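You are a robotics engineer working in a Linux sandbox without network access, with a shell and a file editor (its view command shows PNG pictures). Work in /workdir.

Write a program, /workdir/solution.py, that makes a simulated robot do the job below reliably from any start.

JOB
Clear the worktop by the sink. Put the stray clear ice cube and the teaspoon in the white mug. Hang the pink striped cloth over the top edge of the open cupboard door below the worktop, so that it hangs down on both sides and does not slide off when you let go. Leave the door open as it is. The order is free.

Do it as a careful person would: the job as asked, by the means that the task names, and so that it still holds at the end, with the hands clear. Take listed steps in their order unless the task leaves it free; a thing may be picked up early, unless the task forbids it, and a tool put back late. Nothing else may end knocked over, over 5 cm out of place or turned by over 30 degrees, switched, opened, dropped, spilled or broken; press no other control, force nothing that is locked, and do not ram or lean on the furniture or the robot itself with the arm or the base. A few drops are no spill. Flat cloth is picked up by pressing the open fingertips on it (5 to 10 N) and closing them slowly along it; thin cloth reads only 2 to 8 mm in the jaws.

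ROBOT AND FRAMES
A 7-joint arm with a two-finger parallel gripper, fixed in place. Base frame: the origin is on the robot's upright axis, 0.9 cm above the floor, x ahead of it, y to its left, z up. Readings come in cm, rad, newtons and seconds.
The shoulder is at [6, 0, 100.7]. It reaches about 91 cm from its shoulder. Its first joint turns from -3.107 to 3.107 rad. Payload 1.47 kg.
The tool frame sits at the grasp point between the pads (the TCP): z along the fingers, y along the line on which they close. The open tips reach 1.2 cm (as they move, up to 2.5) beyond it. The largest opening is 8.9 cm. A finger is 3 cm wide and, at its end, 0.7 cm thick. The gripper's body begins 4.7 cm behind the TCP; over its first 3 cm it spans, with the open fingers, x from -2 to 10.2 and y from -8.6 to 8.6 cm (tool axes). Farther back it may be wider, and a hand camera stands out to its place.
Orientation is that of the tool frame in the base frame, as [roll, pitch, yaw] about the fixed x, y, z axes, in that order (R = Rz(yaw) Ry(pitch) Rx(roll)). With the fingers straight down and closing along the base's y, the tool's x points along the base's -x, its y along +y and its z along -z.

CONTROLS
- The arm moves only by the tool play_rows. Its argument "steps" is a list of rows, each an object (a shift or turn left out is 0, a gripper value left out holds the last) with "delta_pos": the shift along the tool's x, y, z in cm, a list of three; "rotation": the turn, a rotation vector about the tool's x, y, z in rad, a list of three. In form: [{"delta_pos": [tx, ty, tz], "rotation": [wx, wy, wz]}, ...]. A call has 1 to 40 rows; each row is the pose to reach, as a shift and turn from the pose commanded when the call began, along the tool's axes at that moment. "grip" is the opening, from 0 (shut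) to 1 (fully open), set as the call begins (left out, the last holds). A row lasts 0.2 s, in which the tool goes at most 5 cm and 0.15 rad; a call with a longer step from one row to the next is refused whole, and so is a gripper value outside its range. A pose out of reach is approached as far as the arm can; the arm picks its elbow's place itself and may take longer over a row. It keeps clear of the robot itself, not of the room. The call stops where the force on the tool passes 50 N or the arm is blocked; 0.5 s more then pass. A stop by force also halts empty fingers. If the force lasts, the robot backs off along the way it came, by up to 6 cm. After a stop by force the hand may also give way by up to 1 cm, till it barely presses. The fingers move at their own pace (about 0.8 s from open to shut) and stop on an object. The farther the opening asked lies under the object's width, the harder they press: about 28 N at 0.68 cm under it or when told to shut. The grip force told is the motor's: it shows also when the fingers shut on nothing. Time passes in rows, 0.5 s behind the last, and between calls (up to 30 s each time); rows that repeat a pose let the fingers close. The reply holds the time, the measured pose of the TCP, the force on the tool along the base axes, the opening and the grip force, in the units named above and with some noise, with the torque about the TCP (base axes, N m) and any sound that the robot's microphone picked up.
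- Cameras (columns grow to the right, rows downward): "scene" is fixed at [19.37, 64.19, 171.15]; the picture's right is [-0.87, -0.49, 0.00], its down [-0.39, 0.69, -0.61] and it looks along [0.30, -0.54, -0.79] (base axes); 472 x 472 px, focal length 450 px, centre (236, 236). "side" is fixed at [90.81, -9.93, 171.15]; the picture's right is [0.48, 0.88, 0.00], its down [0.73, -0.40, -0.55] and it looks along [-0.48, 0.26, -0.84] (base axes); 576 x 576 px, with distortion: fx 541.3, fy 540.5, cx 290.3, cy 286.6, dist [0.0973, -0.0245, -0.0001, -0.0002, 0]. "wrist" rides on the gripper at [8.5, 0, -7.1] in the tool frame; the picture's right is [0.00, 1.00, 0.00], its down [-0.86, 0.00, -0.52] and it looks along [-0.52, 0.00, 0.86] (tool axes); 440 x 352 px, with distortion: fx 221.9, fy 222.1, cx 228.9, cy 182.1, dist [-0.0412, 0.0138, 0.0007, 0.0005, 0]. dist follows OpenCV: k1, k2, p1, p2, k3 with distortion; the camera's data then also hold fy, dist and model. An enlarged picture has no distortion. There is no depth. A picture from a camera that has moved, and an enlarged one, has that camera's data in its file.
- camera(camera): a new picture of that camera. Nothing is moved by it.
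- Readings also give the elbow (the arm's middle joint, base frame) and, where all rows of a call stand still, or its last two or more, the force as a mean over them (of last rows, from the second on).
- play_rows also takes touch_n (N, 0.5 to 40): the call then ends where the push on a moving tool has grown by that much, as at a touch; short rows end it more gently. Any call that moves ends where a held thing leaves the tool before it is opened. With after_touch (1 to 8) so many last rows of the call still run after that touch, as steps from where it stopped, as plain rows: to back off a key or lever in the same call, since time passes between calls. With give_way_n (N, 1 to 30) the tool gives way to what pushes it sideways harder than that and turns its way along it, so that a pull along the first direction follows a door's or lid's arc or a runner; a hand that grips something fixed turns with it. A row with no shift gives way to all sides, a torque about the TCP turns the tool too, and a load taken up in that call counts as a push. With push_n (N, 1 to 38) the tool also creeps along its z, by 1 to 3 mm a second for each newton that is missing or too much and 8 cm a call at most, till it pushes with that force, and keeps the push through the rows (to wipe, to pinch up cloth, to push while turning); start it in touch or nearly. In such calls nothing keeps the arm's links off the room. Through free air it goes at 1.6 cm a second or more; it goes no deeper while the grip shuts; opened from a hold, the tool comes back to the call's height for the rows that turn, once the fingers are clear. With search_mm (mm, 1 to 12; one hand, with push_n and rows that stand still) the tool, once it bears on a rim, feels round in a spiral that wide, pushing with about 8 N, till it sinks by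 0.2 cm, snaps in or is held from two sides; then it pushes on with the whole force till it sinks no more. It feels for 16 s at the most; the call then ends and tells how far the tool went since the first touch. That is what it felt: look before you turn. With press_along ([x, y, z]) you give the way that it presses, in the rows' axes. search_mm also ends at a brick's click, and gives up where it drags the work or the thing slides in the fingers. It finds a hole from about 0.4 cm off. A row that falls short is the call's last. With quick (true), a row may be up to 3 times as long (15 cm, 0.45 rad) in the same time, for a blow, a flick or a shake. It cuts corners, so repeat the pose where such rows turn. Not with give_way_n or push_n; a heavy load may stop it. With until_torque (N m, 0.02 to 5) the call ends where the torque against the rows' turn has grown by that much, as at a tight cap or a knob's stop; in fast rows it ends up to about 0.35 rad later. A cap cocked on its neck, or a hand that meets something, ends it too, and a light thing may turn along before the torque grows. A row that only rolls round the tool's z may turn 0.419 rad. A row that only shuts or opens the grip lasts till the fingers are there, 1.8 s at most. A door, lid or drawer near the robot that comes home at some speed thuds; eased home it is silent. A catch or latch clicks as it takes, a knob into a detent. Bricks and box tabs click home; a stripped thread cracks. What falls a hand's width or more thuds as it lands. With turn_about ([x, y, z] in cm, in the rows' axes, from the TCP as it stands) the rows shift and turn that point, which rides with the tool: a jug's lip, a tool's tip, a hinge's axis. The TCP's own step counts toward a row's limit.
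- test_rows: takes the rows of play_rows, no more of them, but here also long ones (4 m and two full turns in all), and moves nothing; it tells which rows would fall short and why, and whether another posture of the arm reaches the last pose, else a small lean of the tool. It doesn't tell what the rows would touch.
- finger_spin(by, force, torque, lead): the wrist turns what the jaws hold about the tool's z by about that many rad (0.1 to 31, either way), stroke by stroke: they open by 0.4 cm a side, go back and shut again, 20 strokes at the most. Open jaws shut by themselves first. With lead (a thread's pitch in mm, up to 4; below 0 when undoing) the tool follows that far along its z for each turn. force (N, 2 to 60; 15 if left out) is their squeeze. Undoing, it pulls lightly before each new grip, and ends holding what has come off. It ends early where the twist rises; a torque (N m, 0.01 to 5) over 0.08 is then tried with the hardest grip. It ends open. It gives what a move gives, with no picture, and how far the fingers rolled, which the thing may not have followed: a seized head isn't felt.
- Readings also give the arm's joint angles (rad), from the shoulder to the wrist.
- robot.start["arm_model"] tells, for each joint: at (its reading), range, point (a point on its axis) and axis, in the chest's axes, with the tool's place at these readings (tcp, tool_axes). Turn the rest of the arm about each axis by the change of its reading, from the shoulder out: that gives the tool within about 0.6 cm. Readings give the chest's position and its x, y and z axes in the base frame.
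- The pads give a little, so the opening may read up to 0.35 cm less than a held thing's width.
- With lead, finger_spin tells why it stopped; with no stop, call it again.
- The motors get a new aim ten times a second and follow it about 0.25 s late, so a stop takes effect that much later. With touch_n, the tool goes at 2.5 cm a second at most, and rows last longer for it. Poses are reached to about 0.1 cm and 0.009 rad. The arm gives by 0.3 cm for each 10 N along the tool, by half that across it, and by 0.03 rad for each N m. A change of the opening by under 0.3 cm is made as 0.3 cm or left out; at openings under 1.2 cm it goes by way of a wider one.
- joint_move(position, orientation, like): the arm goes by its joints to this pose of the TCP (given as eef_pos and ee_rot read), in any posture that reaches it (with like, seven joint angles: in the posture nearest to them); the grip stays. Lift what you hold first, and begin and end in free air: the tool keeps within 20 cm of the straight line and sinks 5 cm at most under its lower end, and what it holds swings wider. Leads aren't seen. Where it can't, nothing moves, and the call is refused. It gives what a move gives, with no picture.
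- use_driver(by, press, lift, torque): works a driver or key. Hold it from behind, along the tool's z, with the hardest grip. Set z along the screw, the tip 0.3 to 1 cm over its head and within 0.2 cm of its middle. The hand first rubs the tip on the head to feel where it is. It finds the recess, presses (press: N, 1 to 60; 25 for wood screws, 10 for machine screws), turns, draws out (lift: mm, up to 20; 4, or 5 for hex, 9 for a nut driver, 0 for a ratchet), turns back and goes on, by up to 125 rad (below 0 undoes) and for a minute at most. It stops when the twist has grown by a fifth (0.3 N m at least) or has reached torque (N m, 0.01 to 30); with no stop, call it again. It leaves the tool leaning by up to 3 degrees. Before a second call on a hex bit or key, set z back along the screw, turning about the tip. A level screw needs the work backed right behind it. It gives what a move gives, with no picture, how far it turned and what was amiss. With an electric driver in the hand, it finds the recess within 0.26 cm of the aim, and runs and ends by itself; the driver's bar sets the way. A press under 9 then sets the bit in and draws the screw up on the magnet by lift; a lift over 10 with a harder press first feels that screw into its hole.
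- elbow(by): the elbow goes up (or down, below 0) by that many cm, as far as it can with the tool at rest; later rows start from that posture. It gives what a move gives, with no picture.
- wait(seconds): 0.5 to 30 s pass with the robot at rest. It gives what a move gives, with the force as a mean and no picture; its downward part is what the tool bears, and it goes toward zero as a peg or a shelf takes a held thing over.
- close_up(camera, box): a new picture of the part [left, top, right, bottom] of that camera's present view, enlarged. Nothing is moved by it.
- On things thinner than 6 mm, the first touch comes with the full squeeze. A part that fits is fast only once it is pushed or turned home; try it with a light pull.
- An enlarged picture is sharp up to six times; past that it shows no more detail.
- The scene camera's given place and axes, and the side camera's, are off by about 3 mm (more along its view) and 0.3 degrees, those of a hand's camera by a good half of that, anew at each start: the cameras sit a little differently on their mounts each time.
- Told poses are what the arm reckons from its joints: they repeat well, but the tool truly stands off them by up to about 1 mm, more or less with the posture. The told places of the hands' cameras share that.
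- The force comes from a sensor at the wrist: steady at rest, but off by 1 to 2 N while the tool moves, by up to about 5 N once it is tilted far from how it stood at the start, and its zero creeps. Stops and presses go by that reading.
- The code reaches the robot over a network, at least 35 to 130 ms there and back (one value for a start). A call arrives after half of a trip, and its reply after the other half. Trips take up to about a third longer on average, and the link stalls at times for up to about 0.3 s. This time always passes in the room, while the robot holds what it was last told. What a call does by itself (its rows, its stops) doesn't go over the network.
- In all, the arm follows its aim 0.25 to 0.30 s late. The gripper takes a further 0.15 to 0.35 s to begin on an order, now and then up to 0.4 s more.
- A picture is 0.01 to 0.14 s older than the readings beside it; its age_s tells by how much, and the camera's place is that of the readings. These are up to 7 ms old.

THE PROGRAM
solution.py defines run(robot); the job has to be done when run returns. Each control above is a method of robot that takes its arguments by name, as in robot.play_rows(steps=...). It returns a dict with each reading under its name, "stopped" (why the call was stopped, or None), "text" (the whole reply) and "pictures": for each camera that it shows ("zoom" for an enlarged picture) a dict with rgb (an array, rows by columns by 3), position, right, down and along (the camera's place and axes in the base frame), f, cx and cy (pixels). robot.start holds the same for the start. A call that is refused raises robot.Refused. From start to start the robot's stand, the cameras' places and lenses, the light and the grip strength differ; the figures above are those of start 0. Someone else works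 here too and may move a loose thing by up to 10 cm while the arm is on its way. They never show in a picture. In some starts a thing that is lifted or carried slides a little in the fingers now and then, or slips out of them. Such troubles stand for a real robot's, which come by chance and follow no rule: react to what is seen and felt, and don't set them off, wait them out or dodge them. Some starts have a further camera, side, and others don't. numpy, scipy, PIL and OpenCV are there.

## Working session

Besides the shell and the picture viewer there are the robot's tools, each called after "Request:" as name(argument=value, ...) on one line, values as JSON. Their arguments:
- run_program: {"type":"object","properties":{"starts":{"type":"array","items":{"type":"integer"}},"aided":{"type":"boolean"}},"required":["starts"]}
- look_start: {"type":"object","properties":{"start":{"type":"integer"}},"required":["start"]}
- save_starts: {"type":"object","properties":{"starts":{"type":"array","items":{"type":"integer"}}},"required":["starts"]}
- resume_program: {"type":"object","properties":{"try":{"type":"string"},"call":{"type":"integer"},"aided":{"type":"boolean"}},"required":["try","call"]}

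Start 0 reads:
clock: 0.0
eef_pos: [38.16, 8.63, 121.96]
ee_rot: [-3.14, -0.002, -3.141]
wrist_force: [0.0, 0.0, 0.0]
torque: [0.0, 0.0, 0.0]
width: 8.87
finger_force: 0.0
joint angles: [1.571, -0.623, -0.733, 1.621, -0.438, 1.974, -2.386]
elbow: [9.5, -13.91, 126.82]
chest position: [-0.0, -0.0, 100.7]
chest axes: [[1.0, 0.0004, 0.0], [-0.0004, 1.0, 0.0], [0.0, 0.0, 1.0]]
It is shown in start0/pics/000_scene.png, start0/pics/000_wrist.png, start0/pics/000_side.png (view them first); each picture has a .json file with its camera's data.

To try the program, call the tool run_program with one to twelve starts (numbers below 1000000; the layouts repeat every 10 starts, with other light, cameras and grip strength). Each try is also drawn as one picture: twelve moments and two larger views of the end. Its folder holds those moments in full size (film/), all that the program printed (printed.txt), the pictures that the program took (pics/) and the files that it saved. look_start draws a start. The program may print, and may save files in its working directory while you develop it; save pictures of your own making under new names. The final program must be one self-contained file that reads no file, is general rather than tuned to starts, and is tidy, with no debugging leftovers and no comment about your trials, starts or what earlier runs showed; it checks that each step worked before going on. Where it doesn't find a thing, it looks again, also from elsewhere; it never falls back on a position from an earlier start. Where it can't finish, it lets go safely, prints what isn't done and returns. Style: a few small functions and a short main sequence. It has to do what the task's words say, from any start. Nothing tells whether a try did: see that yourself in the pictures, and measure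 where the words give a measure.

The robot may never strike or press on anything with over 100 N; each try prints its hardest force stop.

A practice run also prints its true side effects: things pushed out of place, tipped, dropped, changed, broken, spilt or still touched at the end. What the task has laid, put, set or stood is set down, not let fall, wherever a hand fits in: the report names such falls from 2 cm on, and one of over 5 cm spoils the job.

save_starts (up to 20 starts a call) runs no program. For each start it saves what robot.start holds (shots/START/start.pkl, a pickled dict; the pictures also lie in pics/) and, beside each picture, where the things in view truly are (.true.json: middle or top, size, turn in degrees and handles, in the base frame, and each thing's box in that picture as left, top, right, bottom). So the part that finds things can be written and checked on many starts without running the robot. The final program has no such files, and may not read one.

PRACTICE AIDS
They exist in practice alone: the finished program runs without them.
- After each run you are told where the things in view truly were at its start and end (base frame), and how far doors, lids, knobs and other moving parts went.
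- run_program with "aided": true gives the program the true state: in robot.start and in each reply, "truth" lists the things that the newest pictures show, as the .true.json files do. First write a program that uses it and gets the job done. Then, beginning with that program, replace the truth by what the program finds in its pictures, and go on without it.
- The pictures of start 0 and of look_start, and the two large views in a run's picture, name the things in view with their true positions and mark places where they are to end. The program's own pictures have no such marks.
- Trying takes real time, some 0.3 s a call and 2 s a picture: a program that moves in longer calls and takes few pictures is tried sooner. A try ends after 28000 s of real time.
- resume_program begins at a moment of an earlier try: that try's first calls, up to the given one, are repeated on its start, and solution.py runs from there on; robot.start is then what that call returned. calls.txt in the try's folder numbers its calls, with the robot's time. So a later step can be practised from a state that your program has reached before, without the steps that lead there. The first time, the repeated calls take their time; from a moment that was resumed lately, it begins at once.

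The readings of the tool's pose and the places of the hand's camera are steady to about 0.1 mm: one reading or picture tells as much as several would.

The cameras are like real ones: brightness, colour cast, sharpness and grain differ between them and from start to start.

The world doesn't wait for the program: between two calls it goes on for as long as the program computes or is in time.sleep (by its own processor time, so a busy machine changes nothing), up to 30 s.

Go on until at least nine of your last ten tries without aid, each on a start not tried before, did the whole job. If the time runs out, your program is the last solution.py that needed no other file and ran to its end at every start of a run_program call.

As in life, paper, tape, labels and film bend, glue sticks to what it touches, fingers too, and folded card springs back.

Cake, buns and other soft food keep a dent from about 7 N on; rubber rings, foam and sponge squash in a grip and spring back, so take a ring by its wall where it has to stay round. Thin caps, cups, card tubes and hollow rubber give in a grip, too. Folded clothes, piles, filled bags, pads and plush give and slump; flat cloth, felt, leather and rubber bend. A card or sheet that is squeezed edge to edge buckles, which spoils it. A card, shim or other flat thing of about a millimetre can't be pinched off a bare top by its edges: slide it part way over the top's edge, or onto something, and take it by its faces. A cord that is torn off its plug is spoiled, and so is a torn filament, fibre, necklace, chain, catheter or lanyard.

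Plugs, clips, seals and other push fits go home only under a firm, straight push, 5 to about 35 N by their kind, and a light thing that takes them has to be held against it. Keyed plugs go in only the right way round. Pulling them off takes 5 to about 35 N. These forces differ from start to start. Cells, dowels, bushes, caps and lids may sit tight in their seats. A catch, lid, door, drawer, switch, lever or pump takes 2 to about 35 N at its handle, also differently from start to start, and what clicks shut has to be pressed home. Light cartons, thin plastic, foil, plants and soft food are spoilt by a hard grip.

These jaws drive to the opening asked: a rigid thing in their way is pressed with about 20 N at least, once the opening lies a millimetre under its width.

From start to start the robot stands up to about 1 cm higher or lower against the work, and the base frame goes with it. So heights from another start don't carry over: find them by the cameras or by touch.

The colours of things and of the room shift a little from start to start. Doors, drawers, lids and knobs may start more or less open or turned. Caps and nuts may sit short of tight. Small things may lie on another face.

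```bash
cd /workdir; ls -laR . | head -50; cat start0/pics/*.json; nproc; python3 -c "import cv2, scipy, numpy; print(cv2.__version__, scipy.__version__, numpy.__version__)"
```

```text
.:
total 16
drwxr-xr-x  4 agent agent 4096 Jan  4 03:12 .
drwxr-xr-x 22 root  root  4096 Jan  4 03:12 ..
drwxr-xr-x  2 agent agent 4096 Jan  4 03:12 pics
drwxr-xr-x  3 agent agent 4096 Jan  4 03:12 start0

./pics:
total 8
drwxr-xr-x 2 agent agent 4096 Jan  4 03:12 .
drwxr-xr-x 4 agent agent 4096 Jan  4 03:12 ..

./start0:
total 12
drwxr-xr-x 3 agent agent 4096 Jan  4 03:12 .
drwxr-xr-x 4 agent agent 4096 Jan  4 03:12 ..
drwxr-xr-x 2 agent agent 4096 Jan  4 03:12 pics

./start0/pics:
total 924
drwxr-xr-x 2 agent agent   4096 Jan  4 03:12 .
drwxr-xr-x 3 agent agent   4096 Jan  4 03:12 ..
-rw-r--r-- 1 agent agent    197 Jan  1  1970 000_scene.json
-rw-r--r-- 1 agent agent 288390 Jan  1  1970 000_scene.png
-rw-r--r-- 1 agent agent    274 Jan  1  1970 000_side.json
-rw-r--r-- 1 agent agent 422075 Jan  1  1970 000_side.png
-rw-r--r-- 1 agent agent    271 Jan  1  1970 000_wrist.json
-rw-r--r-- 1 agent agent 208116 Jan  1  1970 000_wrist.png
{"position": [19.37, 64.19, 171.15], "right": [-0.8714, -0.4906, 0.0], "down": [-0.3869, 0.6872, -0.6149], "along": [0.3017, -0.5358, -0.7886], "f": 449.9, "cx": 236.0, "cy": 236.0, "age_s": 0.031}{"position": [90.81, -9.93, 171.15], "right": [0.4823, 0.876, 0.0], "down": [0.7326, -0.4034, -0.5482], "along": [-0.4803, 0.2644, -0.8363], "f": 541.3, "cx": 290.3, "cy": 286.6, "fy": 540.5, "dist": [0.0973, -0.0245, -0.0001, -0.0002, 0], "model": "radial", "age_s": 0.047}{"position": [29.77, 8.65, 129.02], "right": [-0.0003, 1.0, -0.0014], "down": [0.8562, 0.001, 0.5167], "along": [0.5167, -0.0011, -0.8562], "f": 221.9, "cx": 228.9, "cy": 182.1, "fy": 222.1, "dist":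 [-0.0412, 0.0138, 0.0007, 0.0005, 0], "model": "radial", "age_s": 0.052}2
4.12.0 1.16.1 2.3.5
```

View /workdir/start0/pics/000_scene.png

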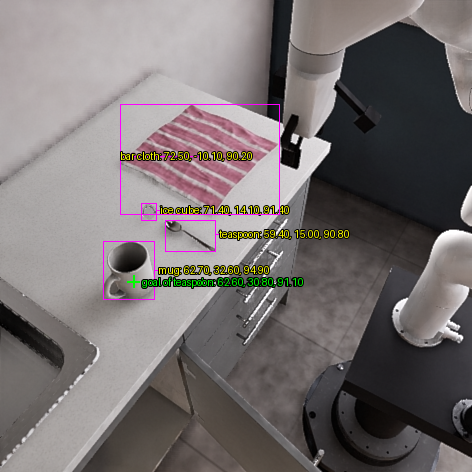

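View /workdir/start0/pics/000_wrist.png

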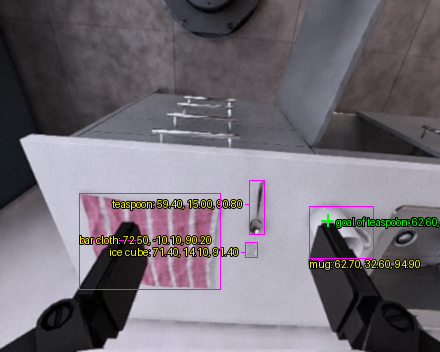

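View /workdir/start0/pics/000_side.png

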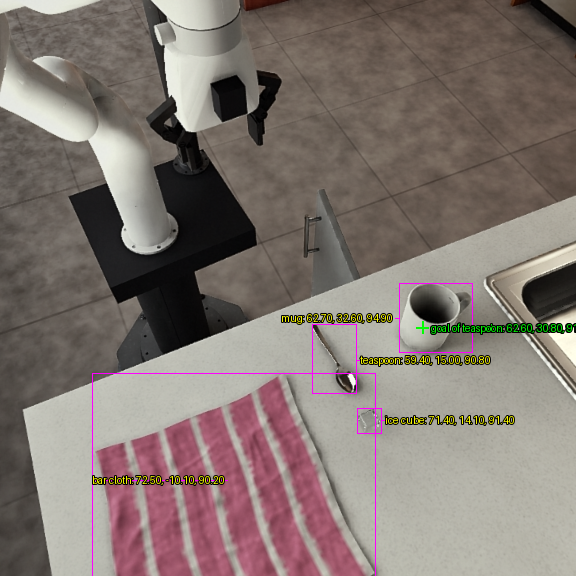

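Request:
save_starts(starts=[0,1,2,3,4,5,6,7,8,9,10,11,12,13,14,15,16,17,18,19])

```text
shots/0: start.pkl, pics/000_scene.true.json, pics/000_wrist.true.json, pics/000_side.true.json
shots/1: start.pkl, pics/000_scene.true.json, pics/000_wrist.true.json, pics/000_side.true.json
shots/2: start.pkl, pics/000_scene.true.json, pics/000_wrist.true.json, pics/000_side.true.json
shots/3: start.pkl, pics/000_scene.true.json, pics/000_wrist.true.json, pics/000_side.true.json
shots/4: start.pkl, pics/000_scene.true.json, pics/000_wrist.true.json, pics/000_side.true.json
shots/5: start.pkl, pics/000_scene.true.json, pics/000_wrist.true.json, pics/000_side.true.json
shots/6: start.pkl, pics/000_scene.true.json, pics/000_wrist.true.json, pics/000_side.true.json
shots/7: start.pkl, pics/000_scene.true.json, pics/000_wrist.true.json, pics/000_side.true.json
shots/8: start.pkl, pics/000_scene.true.json, pics/000_wrist.true.json, pics/000_side.true.json
shots/9: start.pkl, pics/000_scene.true.json, pics/000_wrist.true.json, pics/000_side.true.json
shots/10: start.pkl, pics/000_scene.true.json, pics/000_wrist.true.json, pics/000_side.true.json
shots/11: start.pkl, pics/000_scene.true.json, pics/000_wrist.true.json, pics/000_side.true.json
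shots/12: start.pkl, pics/000_scene.true.json, pics/000_wrist.true.json, pics/000_side.true.json
shots/13: start.pkl, pics/000_scene.true.json, pics/000_wrist.true.json, pics/000_side.true.json
shots/14: start.pkl, pics/000_scene.true.json, pics/000_wrist.true.json, pics/000_side.true.json
shots/15: start.pkl, pics/000_scene.true.json, pics/000_wrist.true.json, pics/000_side.true.json
shots/16: start.pkl, pics/000_scene.true.json, pics/000_wrist.true.json, pics/000_side.true.json
shots/17: start.pkl, pics/000_scene.true.json, pics/000_wrist.true.json, pics/000_side.true.json
shots/18: start.pkl, pics/000_scene.true.json, pics/000_wrist.true.json, pics/000_side.true.json
shots/19: start.pkl, pics/000_scene.true.json, pics/000_wrist.true.json, pics/000_side.true.json
```

```bash
cd /workdir; ls shots/0 shots/0/pics; cat shots/0/pics/*.true.json; python3 -c "
import pickle
d=pickle.load(open('shots/0/start.pkl','rb'))
for k,v in d.items():
    if k=='pictures':
        for c,p in v.items(): print(c,{a:(b.shape if a=='rgb' else b) for a,b in p.items()})
    else: print(k,repr(v))
"
```

```text
shots/0:
pics
start.pkl

shots/0/pics:
000_scene.json
000_scene.png
000_scene.true.json
000_side.json
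000_side.png
000_side.true.json
000_wrist.json
000_wrist.png
000_wrist.true.json
{"time_s": 0.0, "things": [{"name": "ice cube", "centre": [71.4, 14.1, 91.4], "size": [2.6, 2.6, 2.6], "yaw": -4.0, "tilt": 0, "foot_top_z": [90.1, 92.7], "box": [141, 203, 156, 220]}, {"name": "mug", "centre": [62.7, 32.6, 94.9], "size": [11.6, 7.8, 9.5], "yaw": 86.0, "tilt": 0, "foot_top_z": [90.1, 99.6], "handles": [[63.1, 38.0, 95.7]], "box": [103, 241, 154, 299]}, {"name": "teaspoon", "centre": [59.4, 15.0, 90.8], "size": [14.0, 2.9, 1.4], "yaw": -4.0, "tilt": 0, "foot_top_z": [90.1, 91.5], "handles": [[57.5, 15.2, 90.8]], "box": [165, 220, 215, 251]}, {"name": "bar cloth", "centre": [72.5, -10.1, 90.2], "corners": [[88.4, 3.8, 90.2], [58.2, 6.9, 90.4], [55.7, -23.3, 90.3], [85.9, -26.4, 90.3]], "top_z": 90.4, "own_corners": [[58.2, 6.9, 90.4], [55.7, -23.3, 90.3], [85.9, -26.4, 90.3], [88.4, 3.8, 90.2]], "lies_open": 1.0, "box": [120, 104, 279, 214]}]}{"time_s": 0.0, "things": [{"name": "ice cube", "centre": [71.4, 14.1, 91.4], "size": [2.6, 2.6, 2.6], "yaw": -4.0, "tilt": 0, "foot_top_z": [90.1, 92.7], "box": [357, 408, 381, 433]}, {"name": "mug", "centre": [62.7, 32.6, 94.9], "size": [11.6, 7.8, 9.5], "yaw": 86.0, "tilt": 0, "foot_top_z": [90.1, 99.6], "handles": [[63.1, 38.0, 95.7]], "box": [399, 283, 472, 352]}, {"name": "teaspoon", "centre": [59.4, 15.0, 90.8], "size": [14.0, 2.9, 1.4], "yaw": -4.0, "tilt": 0, "foot_top_z": [90.1, 91.5], "handles": [[57.5, 15.2, 90.8]], "box": [312, 324, 356, 393]}, {"name": "bar cloth", "centre": [72.5, -10.1, 90.2], "corners": [[88.4, 3.8, 90.2], [58.2, 6.9, 90.4], [55.7, -23.3, 90.3], [85.9, -26.4, 90.3]], "top_z": 90.4, "own_corners": [[58.2, 6.9, 90.4], [55.7, -23.3, 90.3], [85.9, -26.4, 90.3], [88.4, 3.8, 90.2]], "lies_open": 1.0, "box": [92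, 373, 375, 582]}]}{"time_s": 0.0, "things": [{"name": "ice cube", "centre": [71.4, 14.1, 91.4], "size": [2.6, 2.6, 2.6], "yaw": -4.0, "tilt": 0, "foot_top_z": [90.1, 92.7], "box": [245, 242, 257, 257]}, {"name": "mug", "centre": [62.7, 32.6, 94.9], "size": [11.6, 7.8, 9.5], "yaw": 86.0, "tilt": 0, "foot_top_z": [90.1, 99.6], "handles": [[63.1, 38.0, 95.7]], "box": [309, 206, 373, 258]}, {"name": "teaspoon", "centre": [59.4, 15.0, 90.8], "size": [14.0, 2.9, 1.4], "yaw": -4.0, "tilt": 0, "foot_top_z": [90.1, 91.5], "handles": [[57.5, 15.2, 90.8]], "box": [249, 180, 264, 234]}, {"name": "bar cloth", "centre": [72.5, -10.1, 90.2], "corners": [[88.4, 3.8, 90.2], [58.2, 6.9, 90.4], [55.7, -23.3, 90.3], [85.9, -26.4, 90.3]], "top_z": 90.4, "own_corners": [[58.2, 6.9, 90.4], [55.7, -23.3, 90.3], [85.9, -26.4, 90.3], [88.4, 3.8, 90.2]], "lies_open": 1.0, "box": [79, 193, 220, 289]}]}stopped None
text 'clock: 0.0\neef_pos: [38.16, 8.63, 121.96]\nee_rot: [-3.14, -0.002, -3.141]\nwrist_force: [0.0, 0.0, 0.0]\ntorque: [0.0, 0.0, 0.0]\nwidth: 8.87\nfinger_force: 0.0\njoint angles: [1.571, -0.623, -0.733, 1.621, -0.438, 1.974, -2.386]\nelbow: [9.5, -13.91, 126.82]\nchest position: [-0.0, -0.0, 100.7]\nchest axes: [[1.0, 0.0004, 0.0], [-0.0004, 1.0, 0.0], [0.0, 0.0, 1.0]]'
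clock 0.0
eef_pos [38.16, 8.63, 121.96]
ee_rot [-3.14, -0.002, -3.141]
wrist_force [0.0, 0.0, 0.0]
torque [0.0, 0.0, 0.0]
width 8.87
finger_force 0.0
joint angles [1.571, -0.623, -0.733, 1.621, -0.438, 1.974, -2.386]
elbow [9.5, -13.91, 126.82]
chest position [-0.0, -0.0, 100.7]
chest axes [[1.0, 0.0004, 0.0], [-0.0004, 1.0, 0.0], [0.0, 0.0, 1.0]]
scene {'position': array([ 19.37,  64.19, 171.15]), 'right': array([-0.8714, -0.4906,  0.    ]), 'down': array([-0.3869,  0.6872, -0.6149]), 'along': array([ 0.3017, -0.5358, -0.7886]), 'f': 449.9, 'cx': 236.0, 'cy': 236.0, 'age_s': 0.031, 'rgb': (472, 472, 3)}
wrist {'position': array([ 29.77,   8.65, 129.02]), 'right': array([-3.0e-04,  1.0e+00, -1.4e-03]), 'down': array([0.8562, 0.001 , 0.5167]), 'along': array([ 0.5167, -0.0011, -0.8562]), 'f': 221.9, 'cx': 228.9, 'cy': 182.1, 'fy': 222.1, 'dist': array([-0.0412,  0.0138,  0.0007,  0.0005,  0.    ]), 'model': 'radial', 'age_s': 0.052, 'rgb': (352, 440, 3)}
side {'position': array([ 90.81,  -9.93, 171.15]), 'right': array([0.4823, 0.876 , 0.    ]), 'down': array([ 0.7326, -0.4034, -0.5482]), 'along': array([-0.4803,  0.2644, -0.8363]), 'f': 541.3, 'cx': 290.3, 'cy': 286.6, 'fy': 540.5, 'dist': array([ 0.0973, -0.0245, -0.0001, -0.0002,  0.    ]), 'model': 'radial', 'age_s': 0.047, 'rgb': (576, 576, 3)}
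arm_model {'at': [1.57045, -0.62256, -0.73374, 1.62124, -0.4379, 1.97484, -2.38499], 'range': [[-3.05433, 3.05433], [-2.02458, 2.05949], [-3.05433, 3.05433], [-0.05236, 3.15905], [-3.05433, 3.05433], [-1.65806, 3.10669], [-3.05433, 3.05433]], 'point': [[6.0, 0.0, 0.0], [6.0, 0.0, 0.0], [5.99, -17.08, 23.8], [9.51, -13.92, 26.08], [32.69, 3.44, 45.94], [32.69, 3.44, 45.94], [38.2, 8.65, 36.23]], 'axis': [[0.0, 0.0, 1.0], [-1.0, 0.0004, 0.0], [-0.0003, -0.5831, 0.8124], [-0.7424, 0.5444, 0.3905], [0.6691, 0.6316, 0.3915], [-0.6865, 0.7271, 0.0003], [-0.0014, -0.0009, -1.0]], 'slides': [False, False, False, False, False, False, False], 'tcp': [38.18, 8.63, 21.25], 'tool_axes': [[-1.0, -0.0002, 0.0014], [-0.0002, 1.0, -0.0009], [-0.0014, -0.0009, -1.0]]}
```

```bash
cd /workdir; mkdir -p dev; cat > dev/mont.py <<'E'
import pickle, numpy as np, cv2, sys
from PIL import Image
def mont(ims, cols, size=None):
    h=max(i.shape[0] for i in ims); w=max(i.shape[1] for i in ims)
    rows=(len(ims)+cols-1)//cols
    out=np.zeros((rows*h,cols*w,3),np.uint8)
    for k,i in enumerate(ims):
        if i.ndim==2: i=np.dstack([i]*3)
        out[k//cols*h:k//cols*h+i.shape[0],k%cols*w:k%cols*w+i.shape[1]]=i
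    return out
if __name__=='__main__':
    for cam in ['scene','wrist','side']:
        for part in range(2):
            ims=[]
            for s in range(part*10,part*10+10):
                d=pickle.load(open(f'shots/{s}/start.pkl','rb'))
                if cam in d['pictures']:
                    im=d['pictures'][cam]['rgb'].copy(); cv2.putText(im,str(s),(5,25),0,0.8,(255,255,0),2); ims.append(im)
            Image.fromarray(mont(ims,4)).save(f'dev/m_{cam}{part}.png')
E
python3 dev/mont.py
```

```text
(no output)
```

View /workdir/dev/m_scene0.png

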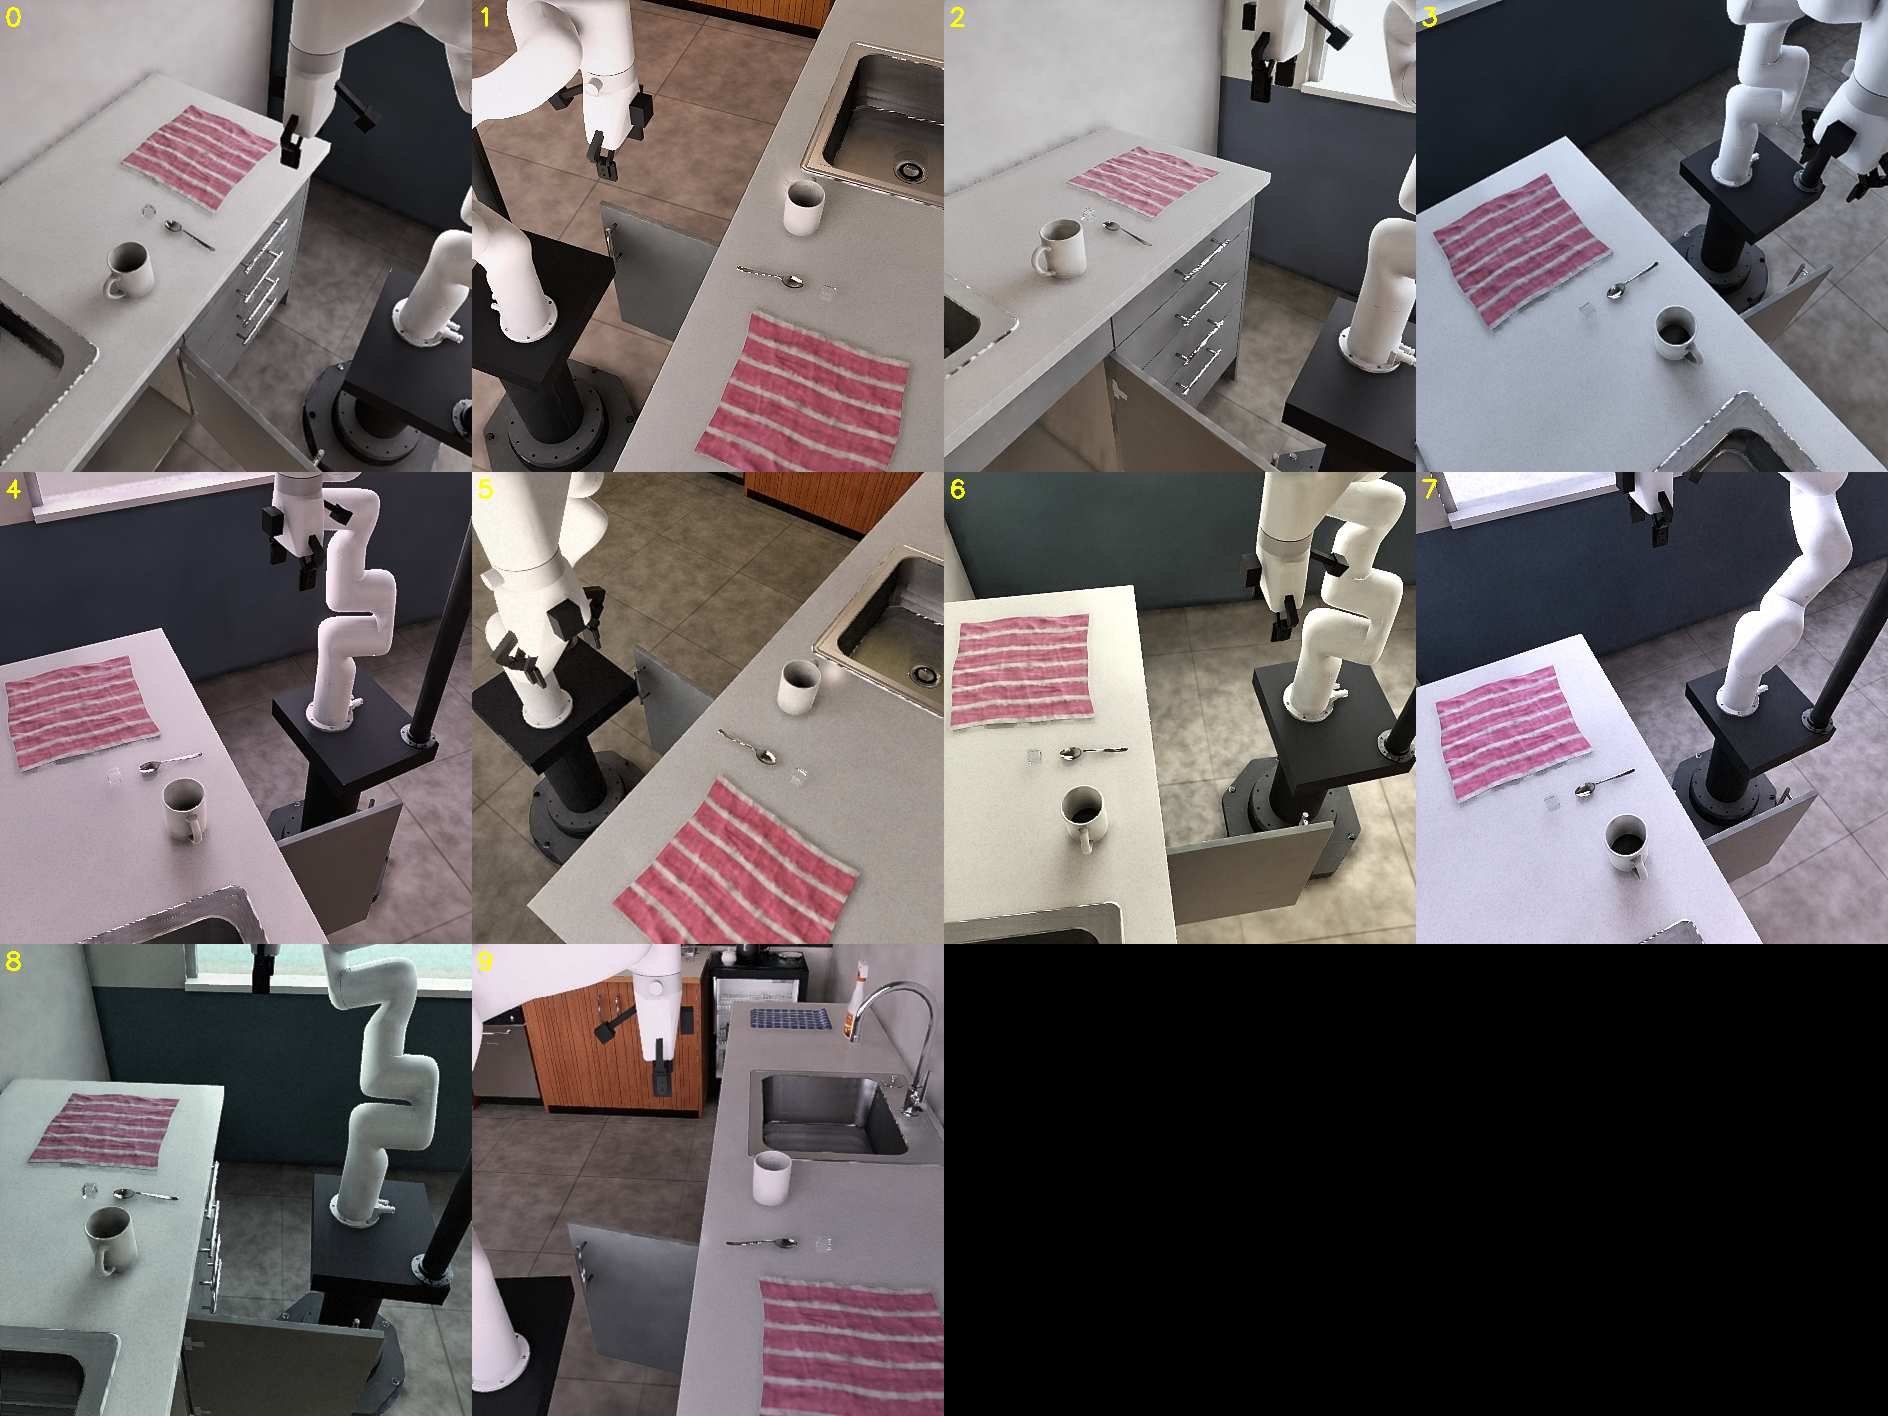

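View /workdir/dev/m_wrist0.png

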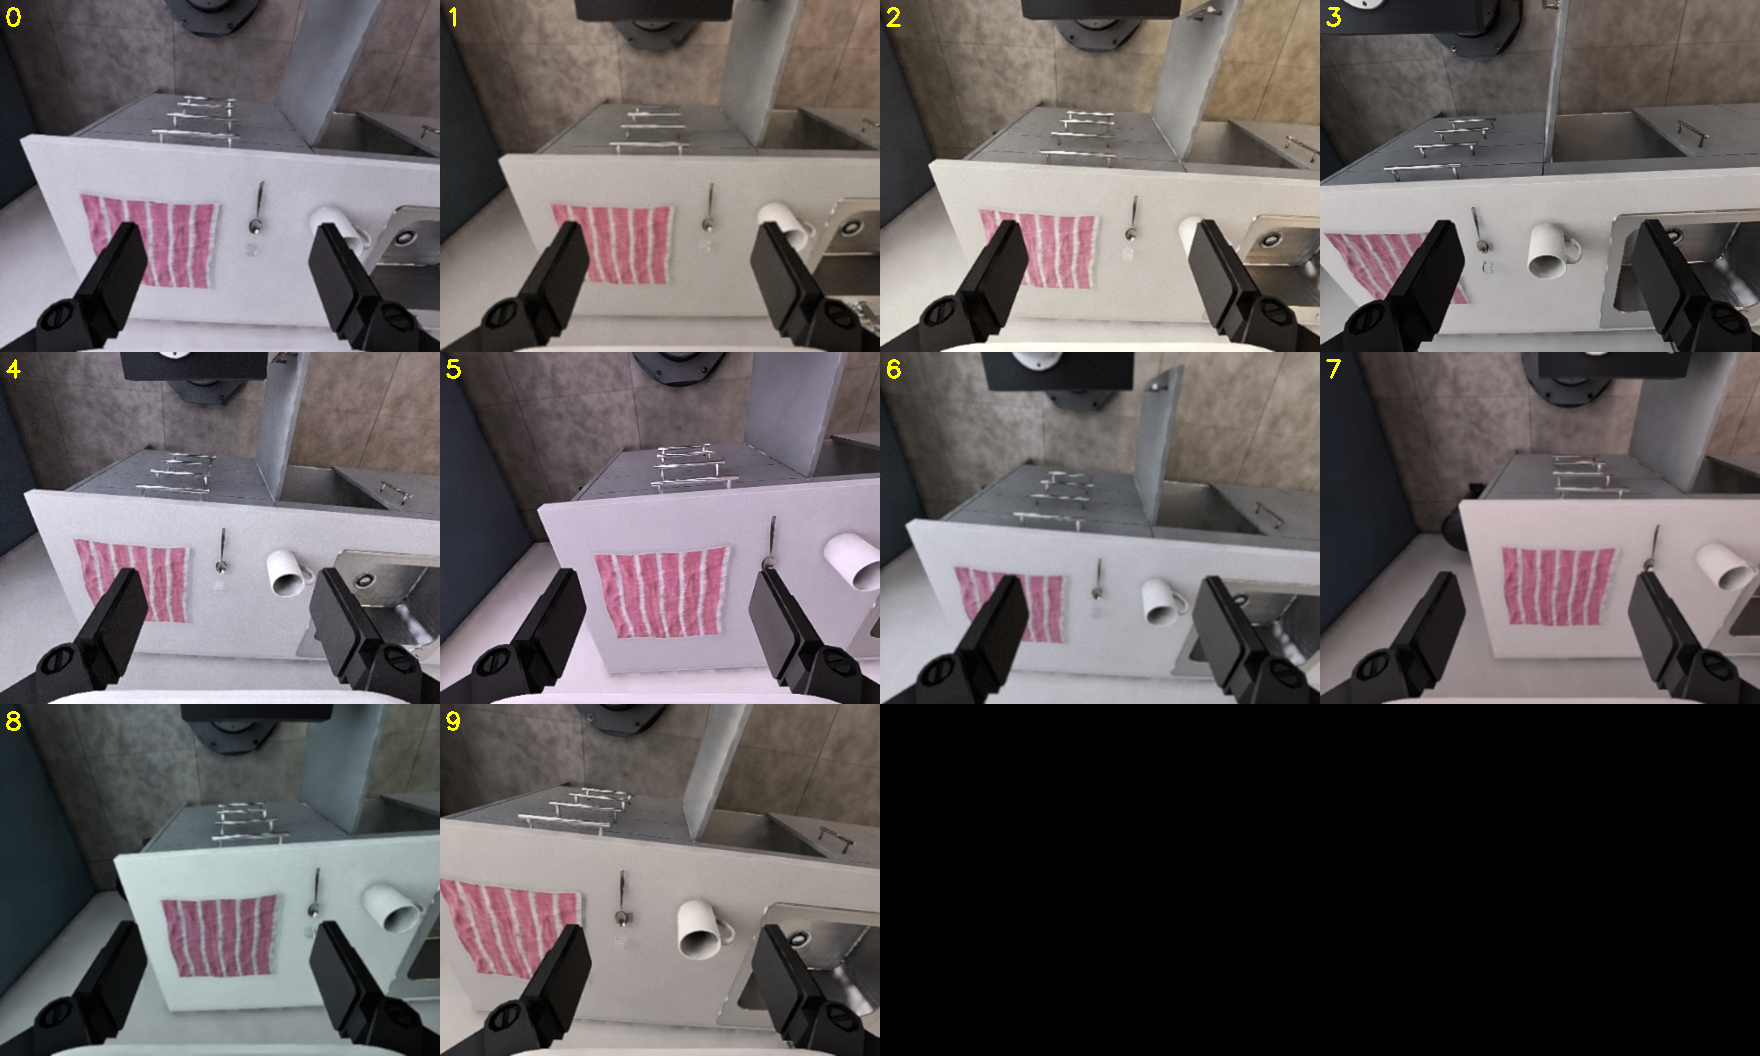

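```bash
cd /workdir; python3 -c "
import pickle,json,glob
for s in range(20):
    d=pickle.load(open(f'shots/{s}/start.pkl','rb'))
    print(s,list(d['pictures']),d['eef_pos'],d['ee_rot'],d['pictures']['scene']['position'],d['chest position'], d['joint angles'])
    T={}
    for f in glob.glob(f'shots/{s}/pics/*.true.json'):
        for t in json.load(open(f))['things']: T[t['name']]=t
    for n,t in sorted(T.items()):
        print('    ',n,t['centre'],t.get('size'),t.get('yaw'),t.get('tilt'),t.get('foot_top_z'),t.get('corners',''))
"
```

```text
0 ['scene', 'wrist', 'side'] [38.16, 8.63, 121.96] [-3.14, -0.002, -3.141] [ 19.37  64.19 171.15] [-0.0, -0.0, 100.7] [1.571, -0.623, -0.733, 1.621, -0.438, 1.974, -2.386]
     bar cloth [72.5, -10.1, 90.2] None None None None [[88.4, 3.8, 90.2], [58.2, 6.9, 90.4], [55.7, -23.3, 90.3], [85.9, -26.4, 90.3]]
     ice cube [71.4, 14.1, 91.4] [2.6, 2.6, 2.6] -4.0 0 [90.1, 92.7] 
     mug [62.7, 32.6, 94.9] [11.6, 7.8, 9.5] 86.0 0 [90.1, 99.6] 
     teaspoon [59.4, 15.0, 90.8] [14.0, 2.9, 1.4] -4.0 0 [90.1, 91.5] 
1 ['scene', 'wrist', 'side'] [31.1, 7.69, 127.28] [3.141, 0.0, -3.142] [ 70.05 -56.51 199.69] [0.01, -0.01, 100.69] [1.267, -0.576, -0.468, 1.529, -0.291, 2.119, -2.429]
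     bar cloth [70.1, -6.8, 91.6] None None None None [[85.1, 8.1, 91.6], [54.7, 9.2, 91.8], [54.2, -21.1, 91.7], [84.5, -22.2, 91.7]]
     ice cube [67.4, 17.3, 92.8] [2.6, 2.6, 2.6] -1.0 0 [91.5, 94.1] 
     mug [57.6, 35.2, 96.3] [11.6, 7.8, 9.5] 89.0 0 [91.5, 101.1] 
     teaspoon [55.4, 17.4, 92.3] [14.0, 2.9, 1.4] -1.0 0 [91.5, 93.0] 
2 ['scene', 'wrist', 'side'] [31.49, 6.07, 126.91] [3.14, 0.002, -3.14] [  4.82  77.83 148.61] [-0.01, -0.01, 100.69] [1.463, -0.67, -0.534, 1.538, -0.393, 2.162, -2.342]
     bar cloth [72.9, -13.0, 91.0] None None None None [[88.6, 1.1, 91.0], [58.4, 3.8, 91.1], [56.2, -26.4, 91.0], [86.5, -29.1, 91.0]]
     ice cube [71.5, 11.3, 92.2] [2.6, 2.6, 2.6] -4.0 0 [90.9, 93.5] 
     mug [62.6, 29.6, 95.6] [11.6, 7.8, 9.5] 86.0 0 [90.9, 100.4] 
     teaspoon [59.5, 12.0, 91.6] [14.0, 2.9, 1.4] -4.0 0 [90.9, 92.3] 
3 ['scene', 'wrist', 'side'] [28.27, 36.62, 122.89] [3.141, 0.002, 3.142] [ 76.39  54.36 172.57] [0.03, 0.0, 100.71] [0.857, -0.017, 0.164, 1.29, 0.002, 1.868, -2.119]
     bar cloth [72.5, -3.4, 91.1] None None None None [[86.6, 12.4, 91.1], [56.2, 11.8, 91.2], [57.4, -18.5, 91.1], [87.8, -17.9, 91.2]]
     ice cube [68.5, 20.6, 92.3] [2.6, 2.6, 2.6] 3.0 0 [91.0, 93.6] 
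     mug [57.7, 37.9, 95.7] [11.6, 7.8, 9.5] 93.0 0 [91.0, 100.5] 
     teaspoon [56.5, 20.0, 91.7] [14.0, 2.9, 1.4] 3.0 0 [91.0, 92.4] 
4 ['scene', 'wrist', 'side'] [29.47, 12.39, 131.71] [-3.14, -0.004, -3.14] [ 79.8   89.52 186.32] [0.01, -0.01, 100.69] [1.131, -0.361, -0.368, 1.264, -0.159, 2.215, -2.452]
     bar cloth [68.0, -14.6, 91.4] None None None None [[84.0, -0.8, 91.4], [53.8, 2.5, 91.6], [51.1, -27.6, 91.5], [81.3, -30.9, 91.5]]
     ice cube [67.1, 9.7, 92.7] [2.6, 2.6, 2.6] -5.0 0 [91.4, 94.0] 
     mug [58.6, 28.3, 96.1] [11.6, 7.8, 9.5] 85.0 0 [91.4, 100.9] 
     teaspoon [55.2, 10.7, 92.1] [14.0, 2.9, 1.4] -5.0 0 [91.4, 92.8] 
5 ['scene', 'wrist', 'side'] [38.88, -4.68, 122.92] [-3.141, 0.0, -3.14] [ 82.41 -23.01 171.4 ] [-0.0, 0.0, 100.71] [-1.747, -0.77, 0.759, 1.553, 0.593, 2.114, 2.328]
     bar cloth [73.9, -5.5, 90.6] None None None None [[87.4, 10.8, 90.6], [57.1, 8.9, 90.8], [59.5, -21.2, 90.7], [89.8, -19.4, 90.7]]
     ice cube [68.9, 18.3, 91.8] [2.6, 2.6, 2.6] 5.0 0 [90.5, 93.1] 
     mug [57.4, 35.1, 95.3] [11.6, 7.8, 9.5] 95.0 0 [90.5, 100.0] 
     teaspoon [57.0, 17.2, 91.2] [14.0, 2.9, 1.4] 5.0 0 [90.5, 92.0] 
6 ['scene', 'wrist', 'side'] [27.67, 16.17, 129.32] [3.142, 0.0, -3.141] [ 57.44  80.32 204.3 ] [-0.01, 0.01, 100.71] [0.977, -0.393, -0.192, 1.415, -0.086, 2.112, -2.386]
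     bar cloth [72.8, -12.2, 91.2] None None None None [[88.9, 1.4, 91.2], [58.7, 5.0, 91.4], [55.8, -25.1, 91.3], [85.9, -28.7, 91.3]]
     ice cube [72.1, 12.0, 92.4] [2.6, 2.6, 2.6] -5.0 0 [91.1, 93.7] 
     mug [63.8, 30.7, 95.9] [11.6, 7.8, 9.5] 85.0 0 [91.1, 100.7] 
     teaspoon [60.1, 13.1, 91.9] [14.0, 2.9, 1.4] -5.0 0 [91.1, 92.6] 
7 ['scene', 'wrist', 'side'] [30.23, -10.61, 129.56] [3.142, 0.0, -3.14] [ 63.95  58.28 172.28] [-0.0, -0.0, 100.71] [-0.679, -0.4, 0.15, 1.414, 0.068, 2.122, 2.635]
     bar cloth [68.9, -8.2, 90.2] None None None None [[83.7, 6.9, 90.2], [53.3, 7.6, 90.4], [53.2, -22.6, 90.3], [83.6, -23.3, 90.3]]
     ice cube [65.9, 15.9, 91.4] [2.6, 2.6, 2.6] 0.0 0 [90.1, 92.7] 
     mug [55.9, 33.7, 94.9] [11.6, 7.8, 9.5] 90.0 0 [90.1, 99.7] 
     teaspoon [53.9, 15.9, 90.9] [14.0, 2.9, 1.4] 0.0 0 [90.1, 91.6] 
8 ['scene', 'wrist', 'side'] [31.97, -2.08, 129.93] [3.141, 0.002, -3.141] [ 25.12  83.91 157.7 ] [0.01, 0.0, 100.7] [1.569, -0.731, -0.579, 1.337, -0.552, 2.367, -2.442]
     bar cloth [69.8, -3.7, 91.0] None None None None [[83.6, 12.3, 91.0], [53.2, 11.0, 91.2], [55.0, -19.2, 91.1], [85.4, -17.9, 91.1]]
     ice cube [65.3, 20.1, 92.3] [2.6, 2.6, 2.6] 4.0 0 [91.0, 93.6] 
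     mug [54.1, 37.2, 95.7] [11.6, 7.8, 9.5] 94.0 0 [91.0, 100.5] 
     teaspoon [53.3, 19.3, 91.7] [14.0, 2.9, 1.4] 4.0 0 [91.0, 92.4] 
9 ['scene', 'wrist', 'side'] [40.23, 22.91, 121.89] [-3.142, 0.0, 3.14] [ 45.11 -57.48 158.17] [-0.01, -0.01, 100.7] [0.569, -0.096, 0.019, 1.41, 0.002, 1.827, -2.552]
     bar cloth [69.9, -12.9, 90.4] None None None None [[86.5, 0.2, 90.4], [56.4, 4.7, 90.6], [52.5, -25.3, 90.4], [82.6, -29.8, 90.5]]
     ice cube [70.0, 11.4, 91.6] [2.6, 2.6, 2.6] -7.0 0 [90.3, 92.9] 
     mug [62.2, 30.2, 95.1] [11.6, 7.8, 9.5] 83.0 0 [90.3, 99.8] 
     teaspoon [58.1, 12.8, 91.0] [14.0, 2.9, 1.4] -7.0 0 [90.3, 91.7] 
10 ['scene', 'wrist', 'side'] [29.45, 25.79, 124.7] [-3.141, 0.0, 3.14] [ 75.95  86.77 194.04] [-0.0, 0.01, 100.72] [0.827, -0.253, 0.003, 1.475, 0.002, 1.92, -2.309]
     bar cloth [72.5, -10.1, 90.2] None None None None [[88.4, 3.8, 90.2], [58.2, 6.9, 90.4], [55.7, -23.3, 90.3], [85.9, -26.4, 90.3]]
     ice cube [71.4, 14.1, 91.4] [2.6, 2.6, 2.6] -4.0 0 [90.1, 92.7] 
     mug [62.7, 32.6, 94.9] [11.6, 7.8, 9.5] 86.0 0 [90.1, 99.6] 
     teaspoon [59.4, 15.0, 90.8] [14.0, 2.9, 1.4] -4.0 0 [90.1, 91.5] 
11 ['scene', 'wrist', 'side'] [31.53, 23.19, 128.58] [3.141, 0.001, 3.14] [ 68.83 -35.4  169.88] [0.01, 0.01, 100.7] [0.735, -0.171, 0.002, 1.258, 0.0, 2.054, -2.403]
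     bar cloth [70.1, -6.8, 91.6] None None None None [[85.1, 8.1, 91.6], [54.7, 9.2, 91.8], [54.2, -21.1, 91.7], [84.5, -22.2, 91.7]]
     ice cube [67.4, 17.3, 92.8] [2.6, 2.6, 2.6] -1.0 0 [91.5, 94.1] 
     mug [57.6, 35.2, 96.3] [11.6, 7.8, 9.5] 89.0 0 [91.5, 101.1] 
     teaspoon [55.4, 17.4, 92.3] [14.0, 2.9, 1.4] -1.0 0 [91.5, 93.0] 
12 ['scene', 'wrist', 'side'] [31.61, 5.25, 128.05] [3.141, 0.0, -3.14] [ 77.85 -52.6  153.83] [0.02, -0.01, 100.69] [1.454, -0.642, -0.545, 1.475, -0.393, 2.197, -2.379]
     bar cloth [72.9, -13.0, 91.0] None None None None [[88.6, 1.1, 91.0], [58.4, 3.8, 91.1], [56.2, -26.4, 91.0], [86.5, -29.1, 91.0]]
     ice cube [71.5, 11.3, 92.2] [2.6, 2.6, 2.6] -4.0 0 [90.9, 93.5] 
     mug [62.6, 29.6, 95.6] [11.6, 7.8, 9.5] 86.0 0 [90.9, 100.4] 
     teaspoon [59.5, 12.0, 91.6] [14.0, 2.9, 1.4] -4.0 0 [90.9, 92.3] 
13 ['scene', 'wrist', 'side'] [38.71, 6.13, 122.04] [3.142, 0.0, 3.141] [ 85.25 -38.34 155.  ] [-0.02, -0.0, 100.7] [1.571, -0.665, -0.747, 1.613, -0.48, 2.002, -2.414]
     bar cloth [72.5, -3.3, 91.1] None None None None [[86.6, 12.4, 91.1], [56.2, 11.8, 91.2], [57.4, -18.5, 91.1], [87.8, -17.9, 91.2]]
     ice cube [68.5, 20.6, 92.3] [2.6, 2.6, 2.6] 3.0 0 [91.0, 93.6] 
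     mug [57.7, 37.9, 95.7] [11.6, 7.8, 9.5] 93.0 0 [91.0, 100.5] 
     teaspoon [56.5, 20.1, 91.7] [14.0, 2.9, 1.4] 3.0 0 [91.0, 92.4] 
14 ['scene', 'wrist', 'side'] [38.91, -4.47, 124.74] [-3.141, 0.0, -3.14] [ 64.88  62.32 168.06] [0.02, 0.01, 100.71] [-1.738, -0.705, 0.773, 1.468, 0.569, 2.142, 2.374]
     bar cloth [68.0, -14.6, 91.4] None None None None [[84.0, -0.8, 91.4], [53.8, 2.5, 91.6], [51.1, -27.6, 91.5], [81.3, -31.0, 91.5]]
     ice cube [67.1, 9.7, 92.7] [2.6, 2.6, 2.6] -5.0 0 [91.4, 94.0] 
     mug [58.6, 28.3, 96.1] [11.6, 7.8, 9.5] 85.0 0 [91.4, 100.9] 
     teaspoon [55.2, 10.7, 92.1] [14.0, 2.9, 1.4] -5.0 0 [91.4, 92.8] 
15 ['scene', 'wrist', 'side'] [39.05, -2.83, 125.55] [-3.142, 0.002, 3.141] [ 80.94  62.24 163.19] [0.03, 0.01, 100.7] [-1.742, -0.71, 0.777, 1.421, 0.592, 2.18, 2.409]
     bar cloth [73.9, -5.5, 90.6] None None None None [[87.4, 10.8, 90.6], [57.1, 9.0, 90.8], [59.5, -21.2, 90.7], [89.8, -19.3, 90.7]]
     ice cube [68.9, 18.3, 91.8] [2.6, 2.6, 2.6] 5.0 0 [90.5, 93.1] 
     mug [57.4, 35.1, 95.3] [11.6, 7.8, 9.5] 95.0 0 [90.5, 100.0] 
     teaspoon [57.0, 17.2, 91.2] [14.0, 2.9, 1.4] 5.0 0 [90.5, 92.0] 
16 ['scene', 'wrist', 'side'] [36.39, -14.45, 124.56] [3.141, 0.0, 3.14] [  1.45  77.29 147.41] [0.0, -0.0, 100.69] [-1.951, -0.641, 0.791, 1.475, 0.51, 2.089, 2.142]
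     bar cloth [72.8, -12.2, 91.2] None None None None [[88.9, 1.4, 91.2], [58.7, 5.0, 91.4], [55.8, -25.1, 91.3], [85.9, -28.7, 91.3]]
     ice cube [72.1, 12.0, 92.4] [2.6, 2.6, 2.6] -5.0 0 [91.1, 93.7] 
     mug [63.8, 30.7, 95.9] [11.6, 7.8, 9.5] 85.0 0 [91.1, 100.7] 
     teaspoon [60.1, 13.1, 91.9] [14.0, 2.9, 1.4] -5.0 0 [91.1, 92.6] 
17 ['scene', 'wrist', 'side'] [36.25, -14.7, 125.72] [3.14, 0.002, 3.14] [ 12.01  85.55 147.06] [-0.0, 0.01, 100.68] [-1.962, -0.602, 0.801, 1.417, 0.496, 2.112, 2.157]
     bar cloth [68.9, -8.2, 90.2] None None None None [[83.7, 6.9, 90.2], [53.3, 7.6, 90.4], [53.2, -22.6, 90.3], [83.6, -23.3, 90.3]]
     ice cube [65.9, 15.9, 91.4] [2.6, 2.6, 2.6] 0.0 0 [90.1, 92.7] 
     mug [55.9, 33.7, 94.9] [11.6, 7.8, 9.5] 90.0 0 [90.1, 99.7] 
     teaspoon [53.9, 15.9, 90.9] [14.0, 2.9, 1.4] 0.0 0 [90.1, 91.6] 
18 ['scene', 'wrist', 'side'] [34.64, 18.28, 123.94] [-3.142, 0.0, 3.142] [ 87.81 -36.69 152.12] [-0.0, -0.01, 100.72] [1.04, -0.321, -0.333, 1.538, -0.11, 1.908, -2.454]
     bar cloth [69.8, -3.7, 91.0] None None None None [[83.6, 12.3, 91.0], [53.2, 11.0, 91.2], [55.0, -19.2, 91.1], [85.4, -17.9, 91.1]]
     ice cube [65.3, 20.1, 92.3] [2.6, 2.6, 2.6] 4.0 0 [91.0, 93.6] 
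     mug [54.1, 37.2, 95.7] [11.6, 7.8, 9.5] 94.0 0 [91.0, 100.5] 
     teaspoon [53.3, 19.3, 91.7] [14.0, 2.9, 1.4] 4.0 0 [91.0, 92.4] 
19 ['scene', 'wrist', 'side'] [31.21, 23.63, 127.63] [3.141, 0.0, 3.141] [ 96.69  20.71 168.15] [-0.01, 0.0, 100.7] [0.88, -0.197, -0.098, 1.318, -0.021, 2.021, -2.368]
     bar cloth [69.9, -12.9, 90.4] None None None None [[86.5, 0.3, 90.4], [56.4, 4.7, 90.6], [52.5, -25.3, 90.4], [82.6, -29.8, 90.5]]
     ice cube [70.0, 11.4, 91.6] [2.6, 2.6, 2.6] -7.0 0 [90.3, 92.9] 
     mug [62.2, 30.3, 95.1] [11.6, 7.8, 9.5] 83.0 0 [90.3, 99.8] 
     teaspoon [58.0, 12.8, 91.0] [14.0, 2.9, 1.4] -7.0 0 [90.3, 91.7] 
```

```bash
cd /workdir; cat > dev/base.py <<'E'
import numpy as np, cv2, pickle
from scipy.spatial.transform import Rotation as Rot
CAM_IN_TOOL=np.array([8.5,0,-7.1])
def aim(yaw=0.,tilt=0.):
    return Rot.from_euler('ZY',[yaw,-tilt]).as_matrix()@np.diag([1.,-1,-1])
class Arm:
    def __init__(s,robot):
        s.robot=robot; s.take(robot.start)
    def take(s,r):
        s.last=r; s.p=np.array(r['eef_pos'],float); s.R=Rot.from_euler('xyz',r['ee_rot']).as_matrix(); return r
    def rows(s,p,R,step=3.,turn=.12):
        d=s.R.T@(np.array(p)-s.p); w=Rot.from_matrix(s.R.T@R).as_rotvec()
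        n=int(max(1,np.ceil(np.linalg.norm(d)/step),np.ceil(np.linalg.norm(w)/turn)))
        return [dict(delta_pos=(d*k/n).tolist(),rotation=(w*k/n).tolist()) for k in range(1,n+1)]
    def move(s,p,R=None,step=3.,turn=.12,**kw):
        R=s.R if R is None else R
        r=s.take(s.robot.play_rows(steps=s.rows(p,R,step,turn),**kw))
        print('move',np.round(p,2),'->',r['eef_pos'],r['ee_rot'],r['stopped'],r['wrist_force'],r['width'],r['joint angles'],r['clock'],list(r.get('pictures',{})))
        return r
    def grip(s,g):
        r=s.take(s.robot.play_rows(steps=[{}],grip=g)); print('grip',g,r['eef_pos'],r['width'],r['finger_force'],r['wrist_force'],r['clock']); return r
    def jmove(s,p,R,like=None):
        kw={} if like is None else dict(like=list(like))
        r=s.take(s.robot.joint_move(position=list(map(float,p)),orientation=Rot.from_matrix(R).as_euler('xyz').tolist(),**kw))
        print('jmove',r['text']); return r
E
cat dev/base.py > solution.py; cat >> solution.py <<'E'
def run(robot):
    a=Arm(robot); S={}
    print(robot.start.get('truth'))
    T=np.radians(31)
    R=aim(0,T)
    a.jmove(np.array([60,12,140])-R@CAM_IN_TOOL,R,[0.2,-0.2,0,1.4,0,1.3,0.2])
    def shot(n,box=None):
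        r=robot.camera(camera='wrist') if box is None else robot.close_up(camera='wrist',box=box)
        print(n,r['text'],list(r['pictures']),list(r)); S[n]=list(r['pictures'].values())[0]
        print({k:(v.shape if k=='rgb' else v) for k,v in S[n].items()})
        if n=='door1': print(r.get('truth'))
    shot('over'); shot('overz',[110,60,330,236])
    a.move(np.array([66,14,115])-R@CAM_IN_TOOL,R)
    shot('cube'); shot('cubez',[150,60,300,210])
    a.move(np.array([62,31,124])-R@CAM_IN_TOOL,R)
    shot('mug'); shot('mugz',[150,100,300,250])
    R=aim(0.5,T)
    a.move(np.array([32,32,125])-R@CAM_IN_TOOL,R)
    shot('door1')
    a.move(np.array([36,45,120])-R@CAM_IN_TOOL,R)
    shot('door2')
    a.move(np.array([40,15,120])-R@CAM_IN_TOOL,R)
    shot('door3')
    a.grip(0); shot('shut')
    r=robot.camera(camera='side'); r=robot.camera(camera='scene')
    a.grip(0.3); shot('g3')
    r=robot.camera(camera='side'); r=robot.camera(camera='scene')
    pickle.dump(S,open('S.pkl','wb'))
E
```

```text
(no output)
```

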